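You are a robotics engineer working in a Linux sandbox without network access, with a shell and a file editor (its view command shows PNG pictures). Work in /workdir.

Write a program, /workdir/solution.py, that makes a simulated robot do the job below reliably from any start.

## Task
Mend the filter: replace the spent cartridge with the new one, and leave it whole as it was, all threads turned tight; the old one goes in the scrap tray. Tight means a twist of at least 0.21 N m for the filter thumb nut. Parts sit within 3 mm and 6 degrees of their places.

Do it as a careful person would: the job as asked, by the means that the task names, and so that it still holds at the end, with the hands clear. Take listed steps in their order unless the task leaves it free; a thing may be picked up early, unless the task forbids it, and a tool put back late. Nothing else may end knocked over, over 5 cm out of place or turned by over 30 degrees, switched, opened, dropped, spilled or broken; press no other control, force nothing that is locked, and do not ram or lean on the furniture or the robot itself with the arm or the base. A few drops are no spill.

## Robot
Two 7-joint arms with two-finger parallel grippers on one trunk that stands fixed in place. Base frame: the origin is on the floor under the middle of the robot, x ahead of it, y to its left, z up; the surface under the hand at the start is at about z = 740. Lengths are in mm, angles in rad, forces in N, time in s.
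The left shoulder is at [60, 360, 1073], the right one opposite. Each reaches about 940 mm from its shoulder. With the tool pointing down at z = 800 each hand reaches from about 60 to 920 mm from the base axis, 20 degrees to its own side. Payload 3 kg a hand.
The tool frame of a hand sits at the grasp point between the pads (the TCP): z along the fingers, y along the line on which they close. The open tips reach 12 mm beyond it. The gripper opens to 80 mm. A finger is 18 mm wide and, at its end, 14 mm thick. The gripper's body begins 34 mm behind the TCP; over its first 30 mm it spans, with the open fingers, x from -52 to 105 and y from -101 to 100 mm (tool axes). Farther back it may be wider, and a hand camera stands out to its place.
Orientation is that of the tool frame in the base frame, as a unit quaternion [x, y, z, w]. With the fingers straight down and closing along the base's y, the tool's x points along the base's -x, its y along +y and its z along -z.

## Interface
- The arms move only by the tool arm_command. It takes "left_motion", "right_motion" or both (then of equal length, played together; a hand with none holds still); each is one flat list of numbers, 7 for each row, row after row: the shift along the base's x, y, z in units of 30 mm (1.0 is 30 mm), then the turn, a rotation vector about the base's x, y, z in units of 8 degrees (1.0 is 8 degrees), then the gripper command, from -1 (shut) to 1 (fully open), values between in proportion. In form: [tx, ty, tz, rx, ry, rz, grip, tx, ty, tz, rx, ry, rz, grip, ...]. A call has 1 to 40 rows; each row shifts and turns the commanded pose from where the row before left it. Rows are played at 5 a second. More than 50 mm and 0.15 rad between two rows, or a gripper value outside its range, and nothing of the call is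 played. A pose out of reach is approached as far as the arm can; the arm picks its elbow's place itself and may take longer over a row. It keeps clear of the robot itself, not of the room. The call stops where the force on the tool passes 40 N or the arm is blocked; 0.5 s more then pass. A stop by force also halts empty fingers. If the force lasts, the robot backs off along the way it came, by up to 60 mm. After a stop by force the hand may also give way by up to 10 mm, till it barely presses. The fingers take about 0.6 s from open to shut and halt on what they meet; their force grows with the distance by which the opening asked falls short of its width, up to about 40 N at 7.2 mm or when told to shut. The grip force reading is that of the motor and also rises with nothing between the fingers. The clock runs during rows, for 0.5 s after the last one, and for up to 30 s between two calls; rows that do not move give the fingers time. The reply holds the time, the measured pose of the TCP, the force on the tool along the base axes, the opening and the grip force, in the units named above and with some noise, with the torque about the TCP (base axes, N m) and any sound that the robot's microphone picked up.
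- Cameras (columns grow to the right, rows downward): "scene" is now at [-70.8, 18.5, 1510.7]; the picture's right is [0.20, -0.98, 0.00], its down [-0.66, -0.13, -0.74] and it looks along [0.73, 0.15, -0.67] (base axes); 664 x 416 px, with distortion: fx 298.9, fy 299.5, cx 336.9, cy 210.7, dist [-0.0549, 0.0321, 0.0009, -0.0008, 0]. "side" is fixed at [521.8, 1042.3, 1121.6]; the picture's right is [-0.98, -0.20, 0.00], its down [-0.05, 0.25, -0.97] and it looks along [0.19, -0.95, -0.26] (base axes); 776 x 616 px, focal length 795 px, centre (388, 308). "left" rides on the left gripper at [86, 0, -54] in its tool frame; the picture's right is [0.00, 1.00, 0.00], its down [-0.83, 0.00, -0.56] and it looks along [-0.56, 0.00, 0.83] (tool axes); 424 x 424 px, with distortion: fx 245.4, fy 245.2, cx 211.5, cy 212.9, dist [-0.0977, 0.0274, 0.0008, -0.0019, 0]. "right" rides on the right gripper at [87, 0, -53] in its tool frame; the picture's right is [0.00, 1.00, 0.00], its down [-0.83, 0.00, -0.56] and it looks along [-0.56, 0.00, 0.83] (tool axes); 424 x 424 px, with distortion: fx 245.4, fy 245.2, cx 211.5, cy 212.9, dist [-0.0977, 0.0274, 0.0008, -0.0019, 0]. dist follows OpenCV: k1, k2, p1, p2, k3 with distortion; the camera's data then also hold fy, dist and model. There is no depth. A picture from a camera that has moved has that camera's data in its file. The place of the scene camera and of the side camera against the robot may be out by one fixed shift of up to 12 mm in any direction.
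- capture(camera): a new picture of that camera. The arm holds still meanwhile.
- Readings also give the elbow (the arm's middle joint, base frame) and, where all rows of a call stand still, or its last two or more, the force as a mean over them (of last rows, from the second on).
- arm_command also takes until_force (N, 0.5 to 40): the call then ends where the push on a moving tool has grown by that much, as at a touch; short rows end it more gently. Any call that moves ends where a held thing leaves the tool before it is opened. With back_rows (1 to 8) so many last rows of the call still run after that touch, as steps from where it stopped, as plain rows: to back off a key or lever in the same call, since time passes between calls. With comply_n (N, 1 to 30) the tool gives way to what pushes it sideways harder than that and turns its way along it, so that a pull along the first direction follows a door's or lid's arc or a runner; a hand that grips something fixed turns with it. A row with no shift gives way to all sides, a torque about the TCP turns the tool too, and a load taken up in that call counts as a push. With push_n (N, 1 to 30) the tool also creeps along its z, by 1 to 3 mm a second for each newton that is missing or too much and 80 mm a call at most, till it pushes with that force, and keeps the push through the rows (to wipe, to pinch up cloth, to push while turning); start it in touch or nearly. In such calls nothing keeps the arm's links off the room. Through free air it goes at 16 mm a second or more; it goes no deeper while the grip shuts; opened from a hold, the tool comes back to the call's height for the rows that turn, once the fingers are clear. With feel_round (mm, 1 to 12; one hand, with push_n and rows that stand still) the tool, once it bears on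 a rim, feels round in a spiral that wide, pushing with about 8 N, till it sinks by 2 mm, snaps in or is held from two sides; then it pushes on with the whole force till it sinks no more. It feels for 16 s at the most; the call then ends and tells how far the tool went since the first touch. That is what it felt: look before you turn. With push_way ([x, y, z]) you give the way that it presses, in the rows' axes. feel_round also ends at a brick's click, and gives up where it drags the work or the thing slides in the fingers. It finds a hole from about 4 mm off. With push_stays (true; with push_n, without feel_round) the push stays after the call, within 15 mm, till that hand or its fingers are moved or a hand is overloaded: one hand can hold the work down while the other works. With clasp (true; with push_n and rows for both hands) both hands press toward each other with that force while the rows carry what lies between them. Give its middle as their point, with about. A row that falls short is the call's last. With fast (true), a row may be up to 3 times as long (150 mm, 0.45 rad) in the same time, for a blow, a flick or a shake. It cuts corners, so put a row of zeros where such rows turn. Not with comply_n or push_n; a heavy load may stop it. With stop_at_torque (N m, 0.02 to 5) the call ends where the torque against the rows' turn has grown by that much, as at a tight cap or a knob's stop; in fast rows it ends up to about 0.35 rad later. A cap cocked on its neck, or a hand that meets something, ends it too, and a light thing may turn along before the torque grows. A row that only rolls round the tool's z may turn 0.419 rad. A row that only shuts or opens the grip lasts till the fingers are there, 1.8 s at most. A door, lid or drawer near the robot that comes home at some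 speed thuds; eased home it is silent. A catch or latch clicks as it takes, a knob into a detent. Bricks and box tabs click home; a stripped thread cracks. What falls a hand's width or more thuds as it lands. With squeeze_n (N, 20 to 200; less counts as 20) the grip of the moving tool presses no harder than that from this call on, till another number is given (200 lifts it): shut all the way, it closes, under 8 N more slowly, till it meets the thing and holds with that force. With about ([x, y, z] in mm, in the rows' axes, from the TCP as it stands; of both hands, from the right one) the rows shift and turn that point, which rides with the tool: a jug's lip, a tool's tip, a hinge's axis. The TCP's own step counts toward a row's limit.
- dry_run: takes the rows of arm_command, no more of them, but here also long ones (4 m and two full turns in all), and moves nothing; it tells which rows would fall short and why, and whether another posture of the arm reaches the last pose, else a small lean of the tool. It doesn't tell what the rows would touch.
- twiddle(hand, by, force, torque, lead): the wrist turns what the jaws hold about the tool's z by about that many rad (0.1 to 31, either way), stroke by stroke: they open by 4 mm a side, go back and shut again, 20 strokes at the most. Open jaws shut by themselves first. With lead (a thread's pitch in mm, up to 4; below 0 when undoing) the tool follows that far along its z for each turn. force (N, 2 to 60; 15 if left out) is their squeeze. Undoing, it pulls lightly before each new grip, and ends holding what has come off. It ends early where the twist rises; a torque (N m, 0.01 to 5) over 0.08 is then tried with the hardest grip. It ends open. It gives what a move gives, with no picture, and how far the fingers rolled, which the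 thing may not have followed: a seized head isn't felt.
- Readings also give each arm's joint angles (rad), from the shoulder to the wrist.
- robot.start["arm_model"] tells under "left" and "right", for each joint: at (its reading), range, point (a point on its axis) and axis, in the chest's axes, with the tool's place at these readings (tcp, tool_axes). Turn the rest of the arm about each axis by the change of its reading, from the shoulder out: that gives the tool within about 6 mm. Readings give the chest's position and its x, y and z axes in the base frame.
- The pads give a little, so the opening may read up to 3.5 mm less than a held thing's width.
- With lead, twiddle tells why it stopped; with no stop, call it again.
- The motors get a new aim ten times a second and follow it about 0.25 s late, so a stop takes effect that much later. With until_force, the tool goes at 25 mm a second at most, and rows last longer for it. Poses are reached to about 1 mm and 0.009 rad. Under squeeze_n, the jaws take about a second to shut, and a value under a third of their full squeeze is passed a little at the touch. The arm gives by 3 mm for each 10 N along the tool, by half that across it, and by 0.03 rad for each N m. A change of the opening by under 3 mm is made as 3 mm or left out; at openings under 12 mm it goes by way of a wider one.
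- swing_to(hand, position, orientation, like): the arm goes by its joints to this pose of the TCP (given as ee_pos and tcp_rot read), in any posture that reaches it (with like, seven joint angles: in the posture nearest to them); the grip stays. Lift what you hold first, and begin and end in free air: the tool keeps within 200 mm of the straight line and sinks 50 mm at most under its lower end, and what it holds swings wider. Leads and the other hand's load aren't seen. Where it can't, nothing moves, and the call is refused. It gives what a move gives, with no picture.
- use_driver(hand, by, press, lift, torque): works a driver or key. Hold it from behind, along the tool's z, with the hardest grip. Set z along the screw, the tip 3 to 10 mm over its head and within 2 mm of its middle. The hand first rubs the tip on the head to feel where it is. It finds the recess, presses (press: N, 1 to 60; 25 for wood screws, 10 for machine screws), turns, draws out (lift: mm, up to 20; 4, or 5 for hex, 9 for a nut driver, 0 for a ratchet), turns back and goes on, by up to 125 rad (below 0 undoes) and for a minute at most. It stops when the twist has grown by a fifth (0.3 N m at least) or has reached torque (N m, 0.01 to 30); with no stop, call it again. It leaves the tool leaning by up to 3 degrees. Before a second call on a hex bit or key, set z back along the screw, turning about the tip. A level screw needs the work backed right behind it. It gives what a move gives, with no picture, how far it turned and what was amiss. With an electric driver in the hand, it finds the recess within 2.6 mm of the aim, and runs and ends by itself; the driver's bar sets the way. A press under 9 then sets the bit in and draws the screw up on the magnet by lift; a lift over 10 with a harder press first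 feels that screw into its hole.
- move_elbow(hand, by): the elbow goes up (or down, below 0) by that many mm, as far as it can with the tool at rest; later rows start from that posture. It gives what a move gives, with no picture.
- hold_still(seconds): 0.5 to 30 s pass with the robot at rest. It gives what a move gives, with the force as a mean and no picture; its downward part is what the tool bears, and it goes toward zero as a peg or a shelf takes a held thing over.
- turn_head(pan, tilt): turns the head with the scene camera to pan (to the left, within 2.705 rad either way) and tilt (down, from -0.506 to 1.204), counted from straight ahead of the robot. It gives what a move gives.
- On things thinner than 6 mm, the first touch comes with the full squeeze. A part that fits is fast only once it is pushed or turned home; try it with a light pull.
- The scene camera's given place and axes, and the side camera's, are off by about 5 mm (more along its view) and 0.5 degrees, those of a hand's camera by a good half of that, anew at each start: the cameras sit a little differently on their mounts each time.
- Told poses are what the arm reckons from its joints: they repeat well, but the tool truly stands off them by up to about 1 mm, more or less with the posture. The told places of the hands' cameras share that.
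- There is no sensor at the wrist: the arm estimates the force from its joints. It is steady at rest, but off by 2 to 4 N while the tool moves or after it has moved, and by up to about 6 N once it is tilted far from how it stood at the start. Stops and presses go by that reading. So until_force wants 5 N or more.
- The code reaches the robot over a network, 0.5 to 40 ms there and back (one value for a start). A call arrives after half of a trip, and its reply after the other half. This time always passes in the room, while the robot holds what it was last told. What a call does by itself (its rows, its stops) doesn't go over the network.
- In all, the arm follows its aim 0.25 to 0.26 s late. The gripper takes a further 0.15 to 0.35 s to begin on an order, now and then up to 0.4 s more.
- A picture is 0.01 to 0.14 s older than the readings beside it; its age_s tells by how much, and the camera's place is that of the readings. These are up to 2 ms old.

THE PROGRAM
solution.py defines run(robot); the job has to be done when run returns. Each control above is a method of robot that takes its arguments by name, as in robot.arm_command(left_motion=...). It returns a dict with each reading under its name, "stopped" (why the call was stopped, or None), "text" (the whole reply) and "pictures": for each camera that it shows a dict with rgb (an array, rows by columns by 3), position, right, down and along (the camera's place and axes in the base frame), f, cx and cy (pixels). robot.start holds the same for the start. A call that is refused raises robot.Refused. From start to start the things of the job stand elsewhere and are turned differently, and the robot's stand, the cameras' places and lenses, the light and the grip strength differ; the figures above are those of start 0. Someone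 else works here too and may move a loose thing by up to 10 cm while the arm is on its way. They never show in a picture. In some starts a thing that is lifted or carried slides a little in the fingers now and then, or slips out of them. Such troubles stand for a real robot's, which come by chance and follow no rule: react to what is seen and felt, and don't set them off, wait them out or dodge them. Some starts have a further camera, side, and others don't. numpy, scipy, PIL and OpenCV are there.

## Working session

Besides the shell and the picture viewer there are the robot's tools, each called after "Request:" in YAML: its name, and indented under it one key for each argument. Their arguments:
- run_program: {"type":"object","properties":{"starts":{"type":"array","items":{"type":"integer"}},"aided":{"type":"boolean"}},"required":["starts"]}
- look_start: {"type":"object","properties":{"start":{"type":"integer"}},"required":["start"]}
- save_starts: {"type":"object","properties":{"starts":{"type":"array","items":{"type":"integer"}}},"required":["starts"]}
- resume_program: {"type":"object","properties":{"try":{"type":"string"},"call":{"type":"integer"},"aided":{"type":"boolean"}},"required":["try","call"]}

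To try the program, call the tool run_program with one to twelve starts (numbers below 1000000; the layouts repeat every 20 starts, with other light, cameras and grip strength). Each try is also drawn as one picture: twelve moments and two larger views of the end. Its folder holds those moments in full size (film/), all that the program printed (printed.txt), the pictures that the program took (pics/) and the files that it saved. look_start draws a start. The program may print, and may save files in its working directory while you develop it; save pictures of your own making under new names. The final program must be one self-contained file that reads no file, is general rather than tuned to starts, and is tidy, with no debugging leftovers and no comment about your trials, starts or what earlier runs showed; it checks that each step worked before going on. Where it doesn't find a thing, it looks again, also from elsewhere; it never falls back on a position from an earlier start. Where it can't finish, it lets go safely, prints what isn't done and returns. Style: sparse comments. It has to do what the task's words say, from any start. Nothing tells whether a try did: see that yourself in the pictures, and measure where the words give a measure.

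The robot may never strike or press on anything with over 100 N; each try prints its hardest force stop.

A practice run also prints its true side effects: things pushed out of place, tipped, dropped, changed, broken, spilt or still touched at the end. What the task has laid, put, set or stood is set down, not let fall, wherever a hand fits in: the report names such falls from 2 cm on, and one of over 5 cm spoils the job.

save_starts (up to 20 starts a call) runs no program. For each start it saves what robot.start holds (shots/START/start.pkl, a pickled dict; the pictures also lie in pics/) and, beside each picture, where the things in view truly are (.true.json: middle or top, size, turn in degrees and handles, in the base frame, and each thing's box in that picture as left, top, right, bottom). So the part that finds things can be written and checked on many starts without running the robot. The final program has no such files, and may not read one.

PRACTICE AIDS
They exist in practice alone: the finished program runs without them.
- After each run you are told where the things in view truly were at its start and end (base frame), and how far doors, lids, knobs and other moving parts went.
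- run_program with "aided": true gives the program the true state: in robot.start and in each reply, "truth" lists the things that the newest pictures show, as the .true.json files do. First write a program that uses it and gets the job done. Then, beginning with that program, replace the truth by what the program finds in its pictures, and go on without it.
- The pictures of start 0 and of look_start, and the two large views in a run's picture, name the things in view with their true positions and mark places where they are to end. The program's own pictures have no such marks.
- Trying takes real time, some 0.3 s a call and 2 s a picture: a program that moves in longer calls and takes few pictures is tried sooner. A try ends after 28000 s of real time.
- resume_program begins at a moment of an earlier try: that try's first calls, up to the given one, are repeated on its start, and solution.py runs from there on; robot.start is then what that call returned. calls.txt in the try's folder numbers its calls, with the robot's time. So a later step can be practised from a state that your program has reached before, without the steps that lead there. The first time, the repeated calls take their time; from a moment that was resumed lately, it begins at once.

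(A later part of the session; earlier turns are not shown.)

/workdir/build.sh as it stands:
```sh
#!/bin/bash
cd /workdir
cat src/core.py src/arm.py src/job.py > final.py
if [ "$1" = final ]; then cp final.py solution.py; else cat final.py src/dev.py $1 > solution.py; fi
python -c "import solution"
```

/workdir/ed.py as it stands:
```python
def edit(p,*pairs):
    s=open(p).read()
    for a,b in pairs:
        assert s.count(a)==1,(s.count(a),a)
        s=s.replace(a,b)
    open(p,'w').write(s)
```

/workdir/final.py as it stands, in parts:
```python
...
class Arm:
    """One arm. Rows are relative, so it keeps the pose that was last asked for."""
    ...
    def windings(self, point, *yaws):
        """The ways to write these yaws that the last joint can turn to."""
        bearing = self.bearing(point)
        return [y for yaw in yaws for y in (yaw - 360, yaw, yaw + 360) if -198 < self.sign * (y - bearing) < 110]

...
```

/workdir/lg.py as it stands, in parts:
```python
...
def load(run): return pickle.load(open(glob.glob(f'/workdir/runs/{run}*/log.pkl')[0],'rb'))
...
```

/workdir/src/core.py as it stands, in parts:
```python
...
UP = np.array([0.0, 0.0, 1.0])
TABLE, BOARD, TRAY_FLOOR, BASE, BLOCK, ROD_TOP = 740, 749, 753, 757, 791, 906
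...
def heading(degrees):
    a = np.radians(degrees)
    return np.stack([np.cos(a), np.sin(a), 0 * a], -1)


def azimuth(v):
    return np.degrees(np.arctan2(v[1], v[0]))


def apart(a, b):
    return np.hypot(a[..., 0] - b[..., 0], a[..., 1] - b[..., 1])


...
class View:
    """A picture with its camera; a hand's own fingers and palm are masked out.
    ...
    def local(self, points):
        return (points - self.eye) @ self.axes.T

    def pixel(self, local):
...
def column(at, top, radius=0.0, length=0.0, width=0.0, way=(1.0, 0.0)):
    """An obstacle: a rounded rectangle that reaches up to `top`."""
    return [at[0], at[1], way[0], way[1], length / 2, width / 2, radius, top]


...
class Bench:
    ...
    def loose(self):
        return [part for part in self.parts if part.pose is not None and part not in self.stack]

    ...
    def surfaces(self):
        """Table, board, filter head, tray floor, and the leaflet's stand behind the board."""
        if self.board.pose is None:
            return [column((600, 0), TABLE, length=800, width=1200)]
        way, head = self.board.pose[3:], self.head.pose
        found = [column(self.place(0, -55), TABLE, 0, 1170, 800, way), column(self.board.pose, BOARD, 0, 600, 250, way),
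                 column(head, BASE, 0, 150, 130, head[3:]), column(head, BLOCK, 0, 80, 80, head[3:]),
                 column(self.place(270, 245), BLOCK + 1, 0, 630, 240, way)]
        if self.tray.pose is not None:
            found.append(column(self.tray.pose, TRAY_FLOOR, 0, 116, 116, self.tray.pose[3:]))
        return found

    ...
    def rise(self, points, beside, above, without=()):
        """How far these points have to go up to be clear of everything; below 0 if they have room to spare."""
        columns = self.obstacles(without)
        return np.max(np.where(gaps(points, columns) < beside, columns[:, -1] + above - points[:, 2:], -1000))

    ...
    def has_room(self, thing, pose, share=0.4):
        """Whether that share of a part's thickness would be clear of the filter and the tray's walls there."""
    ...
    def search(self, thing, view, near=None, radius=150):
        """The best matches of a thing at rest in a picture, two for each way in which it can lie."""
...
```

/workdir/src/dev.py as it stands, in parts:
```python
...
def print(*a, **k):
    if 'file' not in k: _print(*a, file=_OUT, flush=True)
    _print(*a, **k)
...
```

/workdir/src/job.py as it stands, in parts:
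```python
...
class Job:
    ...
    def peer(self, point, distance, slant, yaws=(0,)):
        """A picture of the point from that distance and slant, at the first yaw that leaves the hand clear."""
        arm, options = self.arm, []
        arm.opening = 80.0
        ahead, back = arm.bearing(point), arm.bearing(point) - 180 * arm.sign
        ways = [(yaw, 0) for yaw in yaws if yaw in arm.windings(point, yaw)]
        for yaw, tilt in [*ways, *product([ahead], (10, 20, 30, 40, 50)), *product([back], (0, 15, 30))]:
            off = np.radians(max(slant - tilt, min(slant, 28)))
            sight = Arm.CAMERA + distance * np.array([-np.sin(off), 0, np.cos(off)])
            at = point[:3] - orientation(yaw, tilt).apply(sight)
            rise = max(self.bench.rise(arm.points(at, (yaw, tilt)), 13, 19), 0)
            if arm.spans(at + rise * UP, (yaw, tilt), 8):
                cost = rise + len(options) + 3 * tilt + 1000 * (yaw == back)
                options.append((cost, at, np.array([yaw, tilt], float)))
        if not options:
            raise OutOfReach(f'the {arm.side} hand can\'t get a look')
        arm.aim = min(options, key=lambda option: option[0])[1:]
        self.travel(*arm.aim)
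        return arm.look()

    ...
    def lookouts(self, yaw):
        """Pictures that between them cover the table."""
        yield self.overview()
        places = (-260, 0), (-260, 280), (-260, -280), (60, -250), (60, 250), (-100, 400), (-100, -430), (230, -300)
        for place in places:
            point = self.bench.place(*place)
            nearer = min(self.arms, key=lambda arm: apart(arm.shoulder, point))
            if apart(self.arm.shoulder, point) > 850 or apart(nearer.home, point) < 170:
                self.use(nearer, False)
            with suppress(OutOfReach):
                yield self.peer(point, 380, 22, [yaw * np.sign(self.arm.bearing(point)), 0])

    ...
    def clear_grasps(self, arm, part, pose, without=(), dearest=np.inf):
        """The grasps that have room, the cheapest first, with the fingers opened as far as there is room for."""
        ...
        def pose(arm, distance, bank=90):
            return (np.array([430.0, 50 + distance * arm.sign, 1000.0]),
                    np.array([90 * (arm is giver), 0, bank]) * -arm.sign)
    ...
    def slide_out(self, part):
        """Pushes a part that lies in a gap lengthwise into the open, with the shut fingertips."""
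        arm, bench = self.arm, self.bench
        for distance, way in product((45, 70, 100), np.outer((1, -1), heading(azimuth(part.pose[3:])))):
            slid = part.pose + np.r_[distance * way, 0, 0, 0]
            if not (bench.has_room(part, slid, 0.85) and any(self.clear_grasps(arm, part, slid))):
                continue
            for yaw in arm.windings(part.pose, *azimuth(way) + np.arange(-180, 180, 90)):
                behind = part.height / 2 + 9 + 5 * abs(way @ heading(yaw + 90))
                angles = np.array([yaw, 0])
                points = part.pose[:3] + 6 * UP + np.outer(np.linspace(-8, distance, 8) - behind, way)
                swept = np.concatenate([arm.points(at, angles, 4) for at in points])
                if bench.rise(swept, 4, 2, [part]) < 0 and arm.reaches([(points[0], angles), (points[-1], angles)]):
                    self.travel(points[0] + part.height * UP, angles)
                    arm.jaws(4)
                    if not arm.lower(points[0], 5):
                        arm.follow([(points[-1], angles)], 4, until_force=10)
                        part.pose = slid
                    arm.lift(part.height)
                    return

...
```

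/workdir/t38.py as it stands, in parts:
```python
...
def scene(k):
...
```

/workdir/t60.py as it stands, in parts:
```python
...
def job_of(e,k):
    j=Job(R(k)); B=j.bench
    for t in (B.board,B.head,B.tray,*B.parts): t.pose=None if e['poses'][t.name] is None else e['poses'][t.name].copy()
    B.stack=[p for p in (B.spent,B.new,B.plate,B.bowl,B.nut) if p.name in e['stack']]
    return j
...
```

View /workdir/v/m.png

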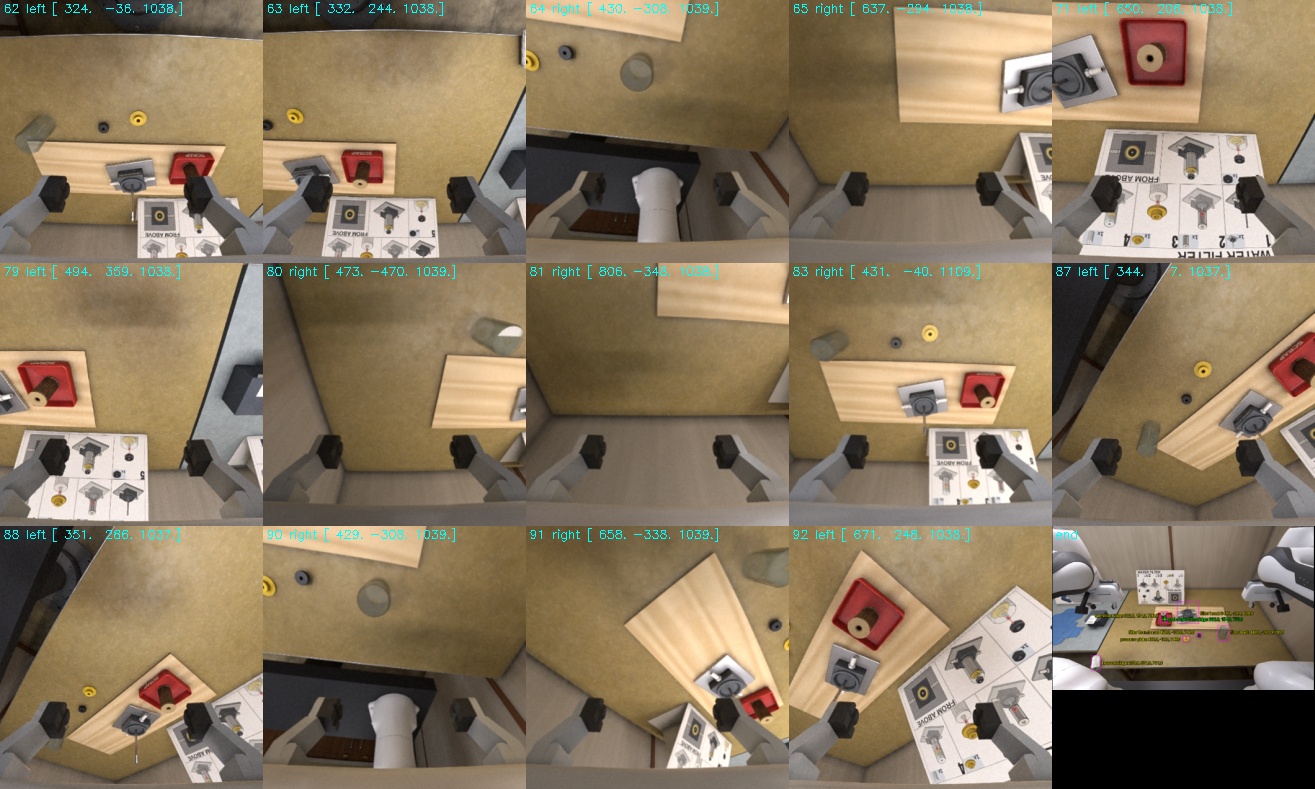

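```bash
cd /workdir && cat > t89.py <<'E'
from t38 import *
for k in range(20):
    j=scene(k); b=j.bench; true=b.new.pose.copy(); b.new.pose=None
    v=View(j.robot.start['pictures']['scene'])
    ms=b.search(b.new,v); px=v.pixel(v.local(true[:3]))
    print(k,px.round(),[(round(float(m.score),2),round(apart(m.pose,true))) for m in ms[:3]],'nut',[round(float(m.score),2) for m in b.search(b.nut,v)[:2]],'bowl',[round(float(m.score),2) for m in b.search(b.bowl,v)[:2]])
E
python t89.py
```

```text
0 [408. 236.] [(0.81, 16), (0.81, 17), (0.77, 6)] nut [0.61, 0.52] bowl [0.69, 0.57]
1 [376. 236.] [(0.84, 9), (0.83, 8), (0.79, 22)] nut [0.55, 0.55] bowl [0.64, 0.62]
2 [433. 225.] [(0.83, 9), (0.83, 9), (0.75, 12)] nut [0.62, 0.54] bowl [0.58, 0.57]
3 [399. 239.] [(0.9, 15), (0.9, 15), (0.83, 31)] nut [0.75, 0.72] bowl [0.65, 0.53]
4 [413. 227.] [(0.85, 13), (0.85, 12), (0.79, 29)] nut [0.52, 0.5] bowl [0.71, 0.69]
5 [416. 239.] [(0.84, 6), (0.83, 6), (0.76, 19)] nut [0.81, 0.73] bowl [0.55, 0.54]
6 [417. 243.] [(0.87, 7), (0.87, 6), (0.78, 22)] nut [0.59, 0.59] bowl [0.63, 0.62]
7 [403. 224.] [(0.8, 10), (0.8, 24), (0.79, 9)] nut [0.74, 0.65] bowl [0.65, 0.61]
8 [424. 218.] [(0.88, 9), (0.79, 13), (0.52, 376)] nut [0.84, 0.83] bowl [0.65, 0.64]
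9 [378. 242.] [(0.85, 6), (0.85, 6), (0.39, 23)] nut [0.62, 0.56] bowl [0.61, 0.54]
10 [435. 237.] [(0.87, 6), (0.87, 7), (0.81, 22)] nut [0.52, 0.52] bowl [0.57, 0.53]
11 [409. 222.] [(0.81, 17), (0.74, 15), (0.62, 687)] nut [0.71, 0.63] bowl [0.68, 0.67]
12 [360. 236.] [(0.61, 6), (0.59, 9), (0.39, 26)] nut [0.56, 0.55] bowl [0.61, 0.56]
13 [387. 219.] [(0.87, 10), (0.87, 9), (0.82, 30)] nut [0.49, 0.47] bowl [0.72, 0.71]
14 [430. 219.] [(0.82, 12), (0.8, 11), (0.77, 17)] nut [0.78, 0.75] bowl [0.65, 0.64]
15 [412. 222.] [(0.87, 7), (0.87, 7), (0.8, 21)] nut [0.53, 0.49] bowl [0.72, 0.71]
16 [379. 218.] [(0.84, 11), (0.77, 12), (0.47, 583)] nut [0.47, 0.47] bowl [0.6, 0.6]
17 [398. 246.] [(0.86, 14), (0.79, 30), (0.58, 209)] nut [0.76, 0.73] bowl [0.55, 0.54]
18 [391. 213.] [(0.73, 28), (0.73, 30), (0.67, 49)] nut [0.67, 0.62] bowl [0.65, 0.64]
19 [373. 210.] [(0.73, 13), (0.66, 30), (0.65, 33)] nut [0.59, 0.59] bowl [0.63, 0.62]
```

```bash
cd /workdir && cat > e11.py <<'E'
from ed import edit
edit('src/job.py',
("""        for yaw, tilt in [*ways, *product([ahead], (10, 20, 30, 40, 50)), *product([back], (0, 15, 30))]:
""","""        ways += [(ahead, tilt) for tilt in (10, 20, 30, 40, 50)]
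        for yaw, tilt in ways + [(back, tilt) for tilt in (0, 15, 30) if distance < 300]:
"""),
("""        places = (-260, 0), (-260, 280), (-260, -280), (60, -250), (60, 250), (-100, 400), (-100, -430), (230, -300)
        for place in places:
""","""        for place in ((-260, 0), (-260, 280), (-260, -280), (60, -250), (60, 250), (-100, 400), (-100, -430),
                      (-250, 520), (230, -300)):
"""),
("product((45, 70, 100), np.outer","product((30, 45, 70, 100), np.outer"))
edit('src/core.py',("column(self.place(0, -55), TABLE, 0, 1170, 800, way)","column(self.place(0, -15), TABLE, 0, 1250, 830, way)"))
E
python e11.py && ./build.sh && awk 'length>120' final.py; cat > t88.py <<'E'
from t60 import *
L=load('064_start33'); e=L[-1]; j=job_of(e,13); B=bench=j.bench; part=B.spent; arm=j.arm=j.arms[0]
part.pose[0]=697.3
for distance, way in product((30,45), np.outer((1, -1), heading(azimuth(part.pose[3:])))):
    slid = part.pose + np.r_[distance * way, 0, 0, 0]
    print(distance,way,bench.has_room(part, slid, 0.85),any(j.clear_grasps(arm, part, slid)),any(j.clear_grasps(arm, part, slid,B.loose())),end=' ')
    for yaw in arm.windings(part.pose, *azimuth(way) + np.arange(-180, 180, 90)):
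        behind = part.height / 2 + 9 + 5 * abs(way @ heading(yaw + 90))
        angles = np.array([yaw, 0])
        points = part.pose[:3] + 6 * UP + np.outer(np.linspace(-8, distance, 8) - behind, way)
        swept = np.concatenate([arm.points(at, angles, 4) for at in points])
        print((round(yaw),round(bench.rise(swept, 4, 2, [part])),round(bench.rise(swept, 4, 2, B.loose()))),end=' ')
    print()
final.Job.travel=lambda s,*a: None; final.Arm.look=lambda s,**k: s.aim
for k in range(20):
    j=scene(k); j.arm=j.arms[0]
    try: print(k,j.peer(j.bench.place(-250,520),380,22,[0])[0].round(),end='; ')
    except OutOfReach: print(k,'X',end='; ')
E
python t88.py; awk '$2>=736 && $2<=748' runs/065_start35/calls.txt | tr '\n' ';'
```

```text
30 [ 1. -0. -0.] True False False (-182, 19, -13) (-92, 26, -13) (-2, 29, -13) (88, 26, -13) 
30 [-1.  0.  0.] True True True (-2, 95, 95) (88, 98, 98) (-182, 95, 95) (-92, -13, -13) 
45 [ 1. -0. -0.] True False False (-182, 19, -13) (-92, 26, -13) (-2, 29, -13) (88, 26, -13) 
45 [-1.  0.  0.] True False True (-2, 95, 95) (88, 98, 98) (-182, 95, 95) (-92, 21, -13) 
0 [ 346.  622. 1038.]; 1 [ 354.  563. 1038.]; 2 [ 330.  554. 1038.]; 3 [ 396.  575. 1038.]; 4 [ 312.  600. 1038.]; 5 [ 388.  566. 1038.]; 6 [ 383.  498. 1038.]; 7 [ 388.  514. 1038.]; 8 [ 405.  562. 1038.]; 9 X; 10 [ 451.  586. 1038.]; 11 [ 446.  584. 1038.]; 12 [ 356.  447. 1038.]; 13 [ 454.  613. 1038.]; 14 [ 339.  523. 1038.]; 15 [ 341.  476. 1038.]; 16 [ 357.  449. 1038.]; 17 [ 401.  641. 1038.]; 18 X; 19 [ 309.  541. 1038.]; 375 736.9 s arm_command;376 736.9 s capture;377 737.0 s capture;378 739.4 s arm_command;379 740.9 s arm_command;380 741.6 s arm_command;381 743.7 s move_elbow;382 745.9 s arm_command;383 745.9 s capture;
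```

```bash
cd /workdir && sed -i 's/(-250, 520), (230, -300)/(-230, 430), (230, -300)/' src/job.py && ./build.sh && sed -i 's/place(-250,520)/place(-230,430)/' t88.py && python t88.py | tail -1
```

```text
0 [ 374.  534. 1038.]; 1 [ 373.  472. 1038.]; 2 [ 348.  464. 1038.]; 3 [ 411.  484. 1038.]; 4 [ 336.  511. 1038.]; 5 [ 414.  478. 1038.]; 6 [ 402.  407. 1038.]; 7 [ 399.  422. 1038.]; 8 [ 420.  472. 1038.]; 9 X; 10 [ 457.  494. 1038.]; 11 [ 463.  493. 1038.]; 12 [ 371.  356. 1038.]; 13 [ 471.  522. 1038.]; 14 [ 359.  433. 1038.]; 15 [ 359.  386. 1038.]; 16 [ 382.  360. 1038.]; 17 [ 416.  551. 1038.]; 18 X; 19 [ 335.  452. 1038.]; 
```

Request:
resume_program:
  try: "062_start33"
  call: 204
  aided: true

```text
start 33: the program ran to its end; ended at 1224 s after 302 calls; force stops 0; side effects: none; picture: runs/066_start33/film.png
truly, at the start (base frame, mm): filter head middle [755.0, 90.0, 828.0], turned -96.0 degrees; new cartridge middle [706.0, -124.0, 786.0], turned -141.0 degrees; pressure plate middle [755.0, 90.0, 874.0], turned -96.0 degrees; filter bowl middle [755.0, 90.0, 840.0], turned -96.0 degrees; filter thumb nut middle [755.0, 90.0, 896.0], turned -96.0 degrees; spent cartridge middle [755.0, 90.0, 828.0], turned -96.0 degrees; scrap top [708.0, 286.0, 753.0], turned -92.0 degrees; scrap tray middle [708.0, 286.0, 764.0], turned -92.0 degrees; filter parts board middle [742.0, 84.0, 744.0], turned -92.0 degrees
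truly, at the end (base frame, mm): filter head middle [754.0, 89.0, 828.0], turned -96.0 degrees; new cartridge middle [755.0, 88.0, 828.0], turned -126.0 degrees; pressure plate middle [753.0, 88.0, 874.0], turned -96.0 degrees; filter bowl middle [753.0, 89.0, 840.0], turned 125.0 degrees; filter thumb nut middle [754.0, 89.0, 896.0], turned -98.0 degrees; spent cartridge middle [700.0, 282.0, 774.0], turned 89.0 degrees; scrap top [708.0, 287.0, 753.0], turned -92.0 degrees
Setback: there was no room to take the spent cartridge
Setback: the hand met something at the spent cartridge
The filter has its new cartridge and is tight; the spent one is in the scrap tray.
cpu 113 pics 93
```

Request:
resume_program:
  try: "065_start35"
  call: 380
  aided: true

```text
start 35: the program ran to its end; ended at 1475 s after 392 calls; force stops 0; side effects: wf spent was dropped, not set down; wf bowl was dropped, not set down; wf cartridge was dropped, not set down; picture: runs/067_start35/film.png
truly, at the start (base frame, mm): filter head middle [644.0, -29.0, 828.0], turned -78.0 degrees; new cartridge middle [625.0, -210.0, 786.0], turned -116.0 degrees; pressure plate middle [644.0, -29.0, 874.0], turned -78.0 degrees; filter bowl middle [644.0, -29.0, 840.0], turned -78.0 degrees; filter thumb nut middle [644.0, -29.0, 896.0], turned -78.0 degrees; spent cartridge middle [644.0, -29.0, 828.0], turned -78.0 degrees; scrap top [602.0, 153.0, 753.0], turned -91.0 degrees; scrap tray middle [602.0, 153.0, 764.0], turned -91.0 degrees; water filter leaflet middle [895.0, 203.0, 873.0], turned -92.0 degrees; filter parts board middle [638.0, -48.0, 744.0], turned -91.0 degrees
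truly, at the end (base frame, mm): filter head middle [643.0, -29.0, 828.0], turned -78.0 degrees; new cartridge middle [644.0, -29.0, 828.0], turned -150.0 degrees; pressure plate middle [644.0, -29.0, 874.0], turned -75.0 degrees; filter bowl middle [644.0, -29.0, 840.0], turned -142.0 degrees; filter thumb nut middle [643.0, -29.0, 896.0], turned -80.0 degrees; spent cartridge middle [571.0, 212.0, 790.0], turned -56.0 degrees; scrap top [586.0, 176.0, 753.0], turned -89.0 degrees
The filter has its new cartridge and is tight; the spent one is in the scrap tray.
cpu 64 pics 88
```

```bash
cd /workdir && grep -v "height_on" runs/067_start35/dev.txt | cut -c1-175 | head -70; head -3 runs/067_start35/calls.txt; sed -n '376,384p' runs/067_start35/calls.txt
```

```text
[   750] ELBOW right [-145. -400. 1324.] [-145. -400. 1324.]
[   752] SWING right ([329.8, -340.4, 1150.0], [0.166, -0.949, -0.066, 2.646, -0.054, 1.447, 0.134])
[   772] ELBOW left [-136.  453. 1317.] [-145.  408. 1323.]
[   789] calibrate left [1.7 1.6 0.2] [-0.16, -0.16, -0.15] filter head [643.3 -28.5 749. ] lean 90 az 102 err [ -0.7   0.5 -79. ] true tilt 0
[   797] examine_rod #11 False thumb nut: none head [643.4 -28.6]
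[   807] weigh   0.70 lean 0
[   807] examine #14 True thumb nut [ 457.2 -107.6  748. ] lean 0 az 0 err [-0.8  0.4  0. ] true tilt 0
[   828] examine_rod #17 False bowl: none head [643.  -28.4]
[   862] calibrate right [-1.6  1.2 -6.5] [0.1, 0.08, -0.04] filter head [644.  -29.2 749. ] lean 90 az 102 err [  0.   -0.2 -79. ] true tilt 0
[   872] weigh   0.58 lean 0
[   872] examine #26 True bowl [ 448.3 -269.2  788.5] lean 0 az 0 err [ 0.3 -0.2 -0.5] true tilt 0
[   881] ELBOW right [ -72. -407. 1368.] [ -71. -407. 1368.]
[   883] SWING right ([380.2, -295.9, 1049.3], [0.291, -0.695, -0.091, 2.765, -0.066, 1.068, 0.255])
[   897] examine_rod #29 False pressure plate: none head [643.7 -28.5]
[   905] weigh   0.70 lean 0
[   905] examine #32 True pressure plate [431.  -15.3 748. ] lean 0 az 0 err [-1.   0.7  0. ] true tilt 0
[   915] examine_rod #35 True spent cartridge [643.4 -28.5 828.5] lean 0 az 0 err [  41.4 -182.5   38.5] true tilt 0 head [643.4 -28.5]
[   915] choose_grasp   left [643.4 -28.5 856.4] [-15.  45.] open 68
[   921] placing   [608.9 155.7 820.9] [-15.  35.]
[   938] lower   above 11.0 z 815.9 F [-3.6 -1.  -0.3]
[   955] weigh   0.75 lean 0
[   955] examine #40 True spent cartridge [571.1 211.  790.5] lean 0 az 0 err [-0.9 -1.   0.5] true tilt 0
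[   965] ELBOW right [-146. -397. 1323.] [-146. -397. 1323.]
[   981] weigh   0.83 lean 0
[   981] examine #43 True new cartridge [582.7 160.6 790.5] lean 0 az 0 err [-0.3 -0.4  0.5] true tilt 0
[   985] choose_grasp   right [582.7 160.6 814. ] [75. 45.] open 68
[   988] ELBOW right [ 290. -261. 1282.] [ 279. -247. 1287.]
[   997] ELBOW right [ 337. -299. 1235.] [ 259. -205. 1281.]
[  1008] check_hold   [16.9  0.  16.8] 45.1 true [17.1 -0.  17.3]
[  1012] check_hold   [16.9  0.  16.8] 45.1 true [17.   0.5 16.9]
[  1027] lower   above 12.3 z 852.6 F [-1.5  3.3  0.6]
[  1030] ELBOW right [ 206. -161. 1287.] [ 206. -161. 1287.]
[  1037] SWING right ([524.1, -209.8, 1011.5], [0.068, 0.115, 0.353, 2.056, 2.85, -0.576, -2.656])
[  1043] ELBOW right [  83. -401. 1396.] [  83. -401. 1396.]
[  1044] SWING right ([524.5, -209.9, 1012.0], [0.834, -0.264, -0.569, 2.628, -0.579, 0.349, 0.62])
[  1045] ELBOW right [  83. -401. 1396.] [  83. -401. 1396.]
[  1047] ELBOW right [  42. -441. 1389.] [  35. -417. 1394.]
[  1049] ELBOW right [  -8. -445. 1381.] [ -21. -400. 1387.]
[  1051] ELBOW right [ -60. -414. 1372.] [ -59. -414. 1372.]
[  1053] ELBOW right [ -93. -423. 1355.] [ -93. -422. 1355.]
[  1054] ELBOW right [-121. -427. 1336.] [-120. -427. 1337.]
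[  1056] ELBOW right [-141. -429. 1321.] [-140. -428. 1322.]
[  1058] SWING right ([329.8, -340.7, 1150.6], [0.274, -0.956, -0.143, 2.641, -0.115, 1.457, 0.202])
[  1060] ELBOW left [ -96.  546. 1291.] [-133.  459. 1318.]
[  1072] examine_rod #52 True new cartridge [643.3 -28.7 828.5] lean 0 az 0 err [-0.7  0.3  0.5] true tilt 0 head [643.3 -28.7]
[  1080] weigh   0.73 lean 0
[  1080] examine #55 True pressure plate [430.9 -15.8 748. ] lean 0 az 0 err [-1.1  0.2  0. ] true tilt 0
[  1080] choose_grasp   left [430.9 -15.8 760. ] [0. 0.] open 50
[  1099] check_hold   [-0.3  0.  15.2] -0.1 true [-1.6 -0.5 18.1]
[  1112] lower   above 18.2 z 891.9 F [-2.4  0.2 -0.9]
[  1122] examine_rod #62 True pressure plate [643.4 -28.8 876. ] lean 0 az 0 err [-1.6  0.2  2. ] true tilt 0 head [643.4 -28.8]
[  1140] weigh   0.58 lean 0
[  1140] examine #65 True bowl [ 448.5 -269.3  788.5] lean 0 az 0 err [ 0.5 -0.3 -0.5] true tilt 0
[  1140] choose_grasp   right [ 448.5 -269.3  825. ] [0. 0.] open 80
[  1165] check_hold   [-0.   0.  36.4] -0.0 true [-0.3  0.4 35.6]
[  1181] lower   above 11.7 z 875.6 F [-2.2  0.7 -0.1]
[  1194] ELBOW left [-113.  517. 1301.] [-134.  457. 1317.]
[  1217] lower   above 8.3 z 900.3 F [-1.9 -2.2 -0.3]
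[  1220] examine_rod #72 True bowl [643.4 -28.4 839.5] lean 0 az 0 err [-1.6  0.6 -0.5] true tilt 0 head [643.4 -28.4]
[  1229] weigh   0.71 lean 0
[  1229] examine #75 True thumb nut [ 457.1 -107.5  748. ] lean 0 az 0 err [-0.9  0.5  0. ] true tilt 0
[  1229] choose_grasp   left [ 457.1 -107.5  754.5] [0. 0.] open 54
[  1246] check_hold   [-0.  -0.   5.9] -0.1 true [-0.7 -0.7  5.4]
[  1252] lower   above 11.0 z 909.0 F [-0.9 -2.  -0.3]
[  1263] examine_rod #82 True thumb nut [643.5 -28.6 905. ] lean 0 az 0 err [-0.5  0.4  1. ] true tilt 0 head [643.5 -28.6]
[  1396]   stop: twiddle the twist at the wrist rose to the torque asked for [643.6, -27.6, 901.7] [-0.1, -1.5, 0.9] []
[  1441] examine_rod #85 True thumb nut [643.1 -28.7 897. ] lean 0 az 0 err [-0.9  0.3  1. ] true tilt 0 head [643.1 -28.7]
[  1458] pull_tight True [-0.04, -0.03, 0.06, 0.04, 0.0, -0.01, 0.0, 0.01, 0.39, 0.5, 0.53, 0.46, 0.49, 0.48]
[  1471] weigh   0.77 lean 0
[  1471] examine #88 True spent cartridge [571.3 211.2 790.5] lean 0 az 0 err [ 0.3 -0.8  0.5] true tilt 0
1 3.6 s arm_command
2 4.5 s arm_command
3 5.4 s arm_command
376 736.9 s capture
377 737.0 s capture
378 740.8 s arm_command
379 741.9 s arm_command
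380 742.6 s arm_command
381 744.7 s move_elbow
382 750.2 s arm_command
383 751.0 s move_elbow
384 751.7 s arm_command
```

View /workdir/runs/067_start35/film.png

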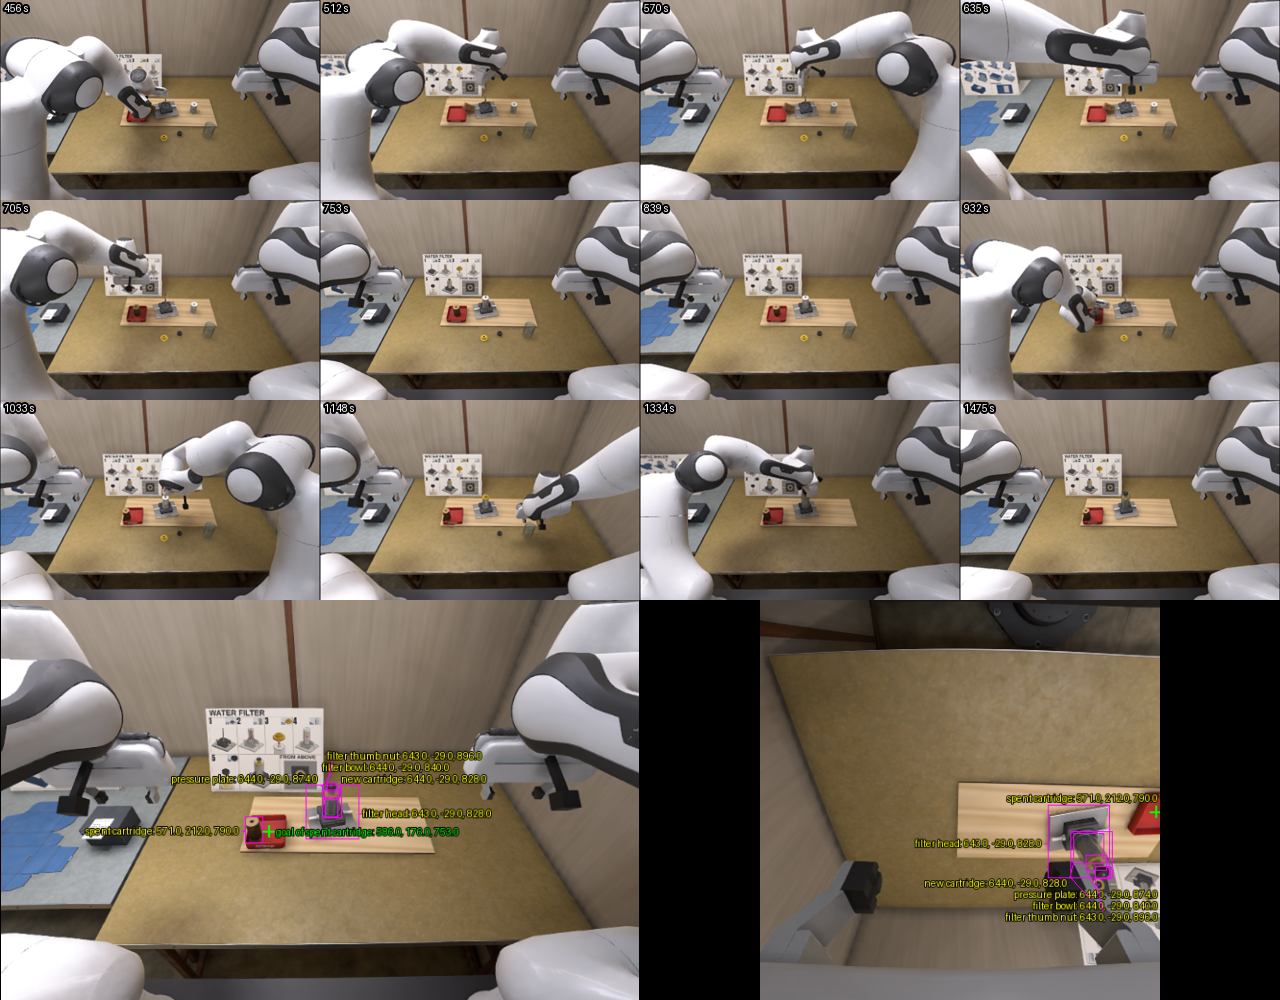

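```bash
cd /workdir && cat build.sh && ./build.sh final && wc -l solution.py final.py && cmp solution.py final.py; awk 'length>120' final.py; grep -n "open(\|pickle\|truth\|imwrite\|\.save" final.py; python -c "import ast;ast.parse(open('solution.py').read())"; python -m pyflakes solution.py 2>&1 | head
```

```text
#!/bin/bash
cd /workdir
cat src/core.py src/arm.py src/job.py > final.py
if [ "$1" = final ]; then cp final.py solution.py; else cat final.py src/dev.py $1 > solution.py; fi
python -c "import solution"
  1761 solution.py
  1761 final.py
  3522 total
python3.13: No module named pyflakes
```

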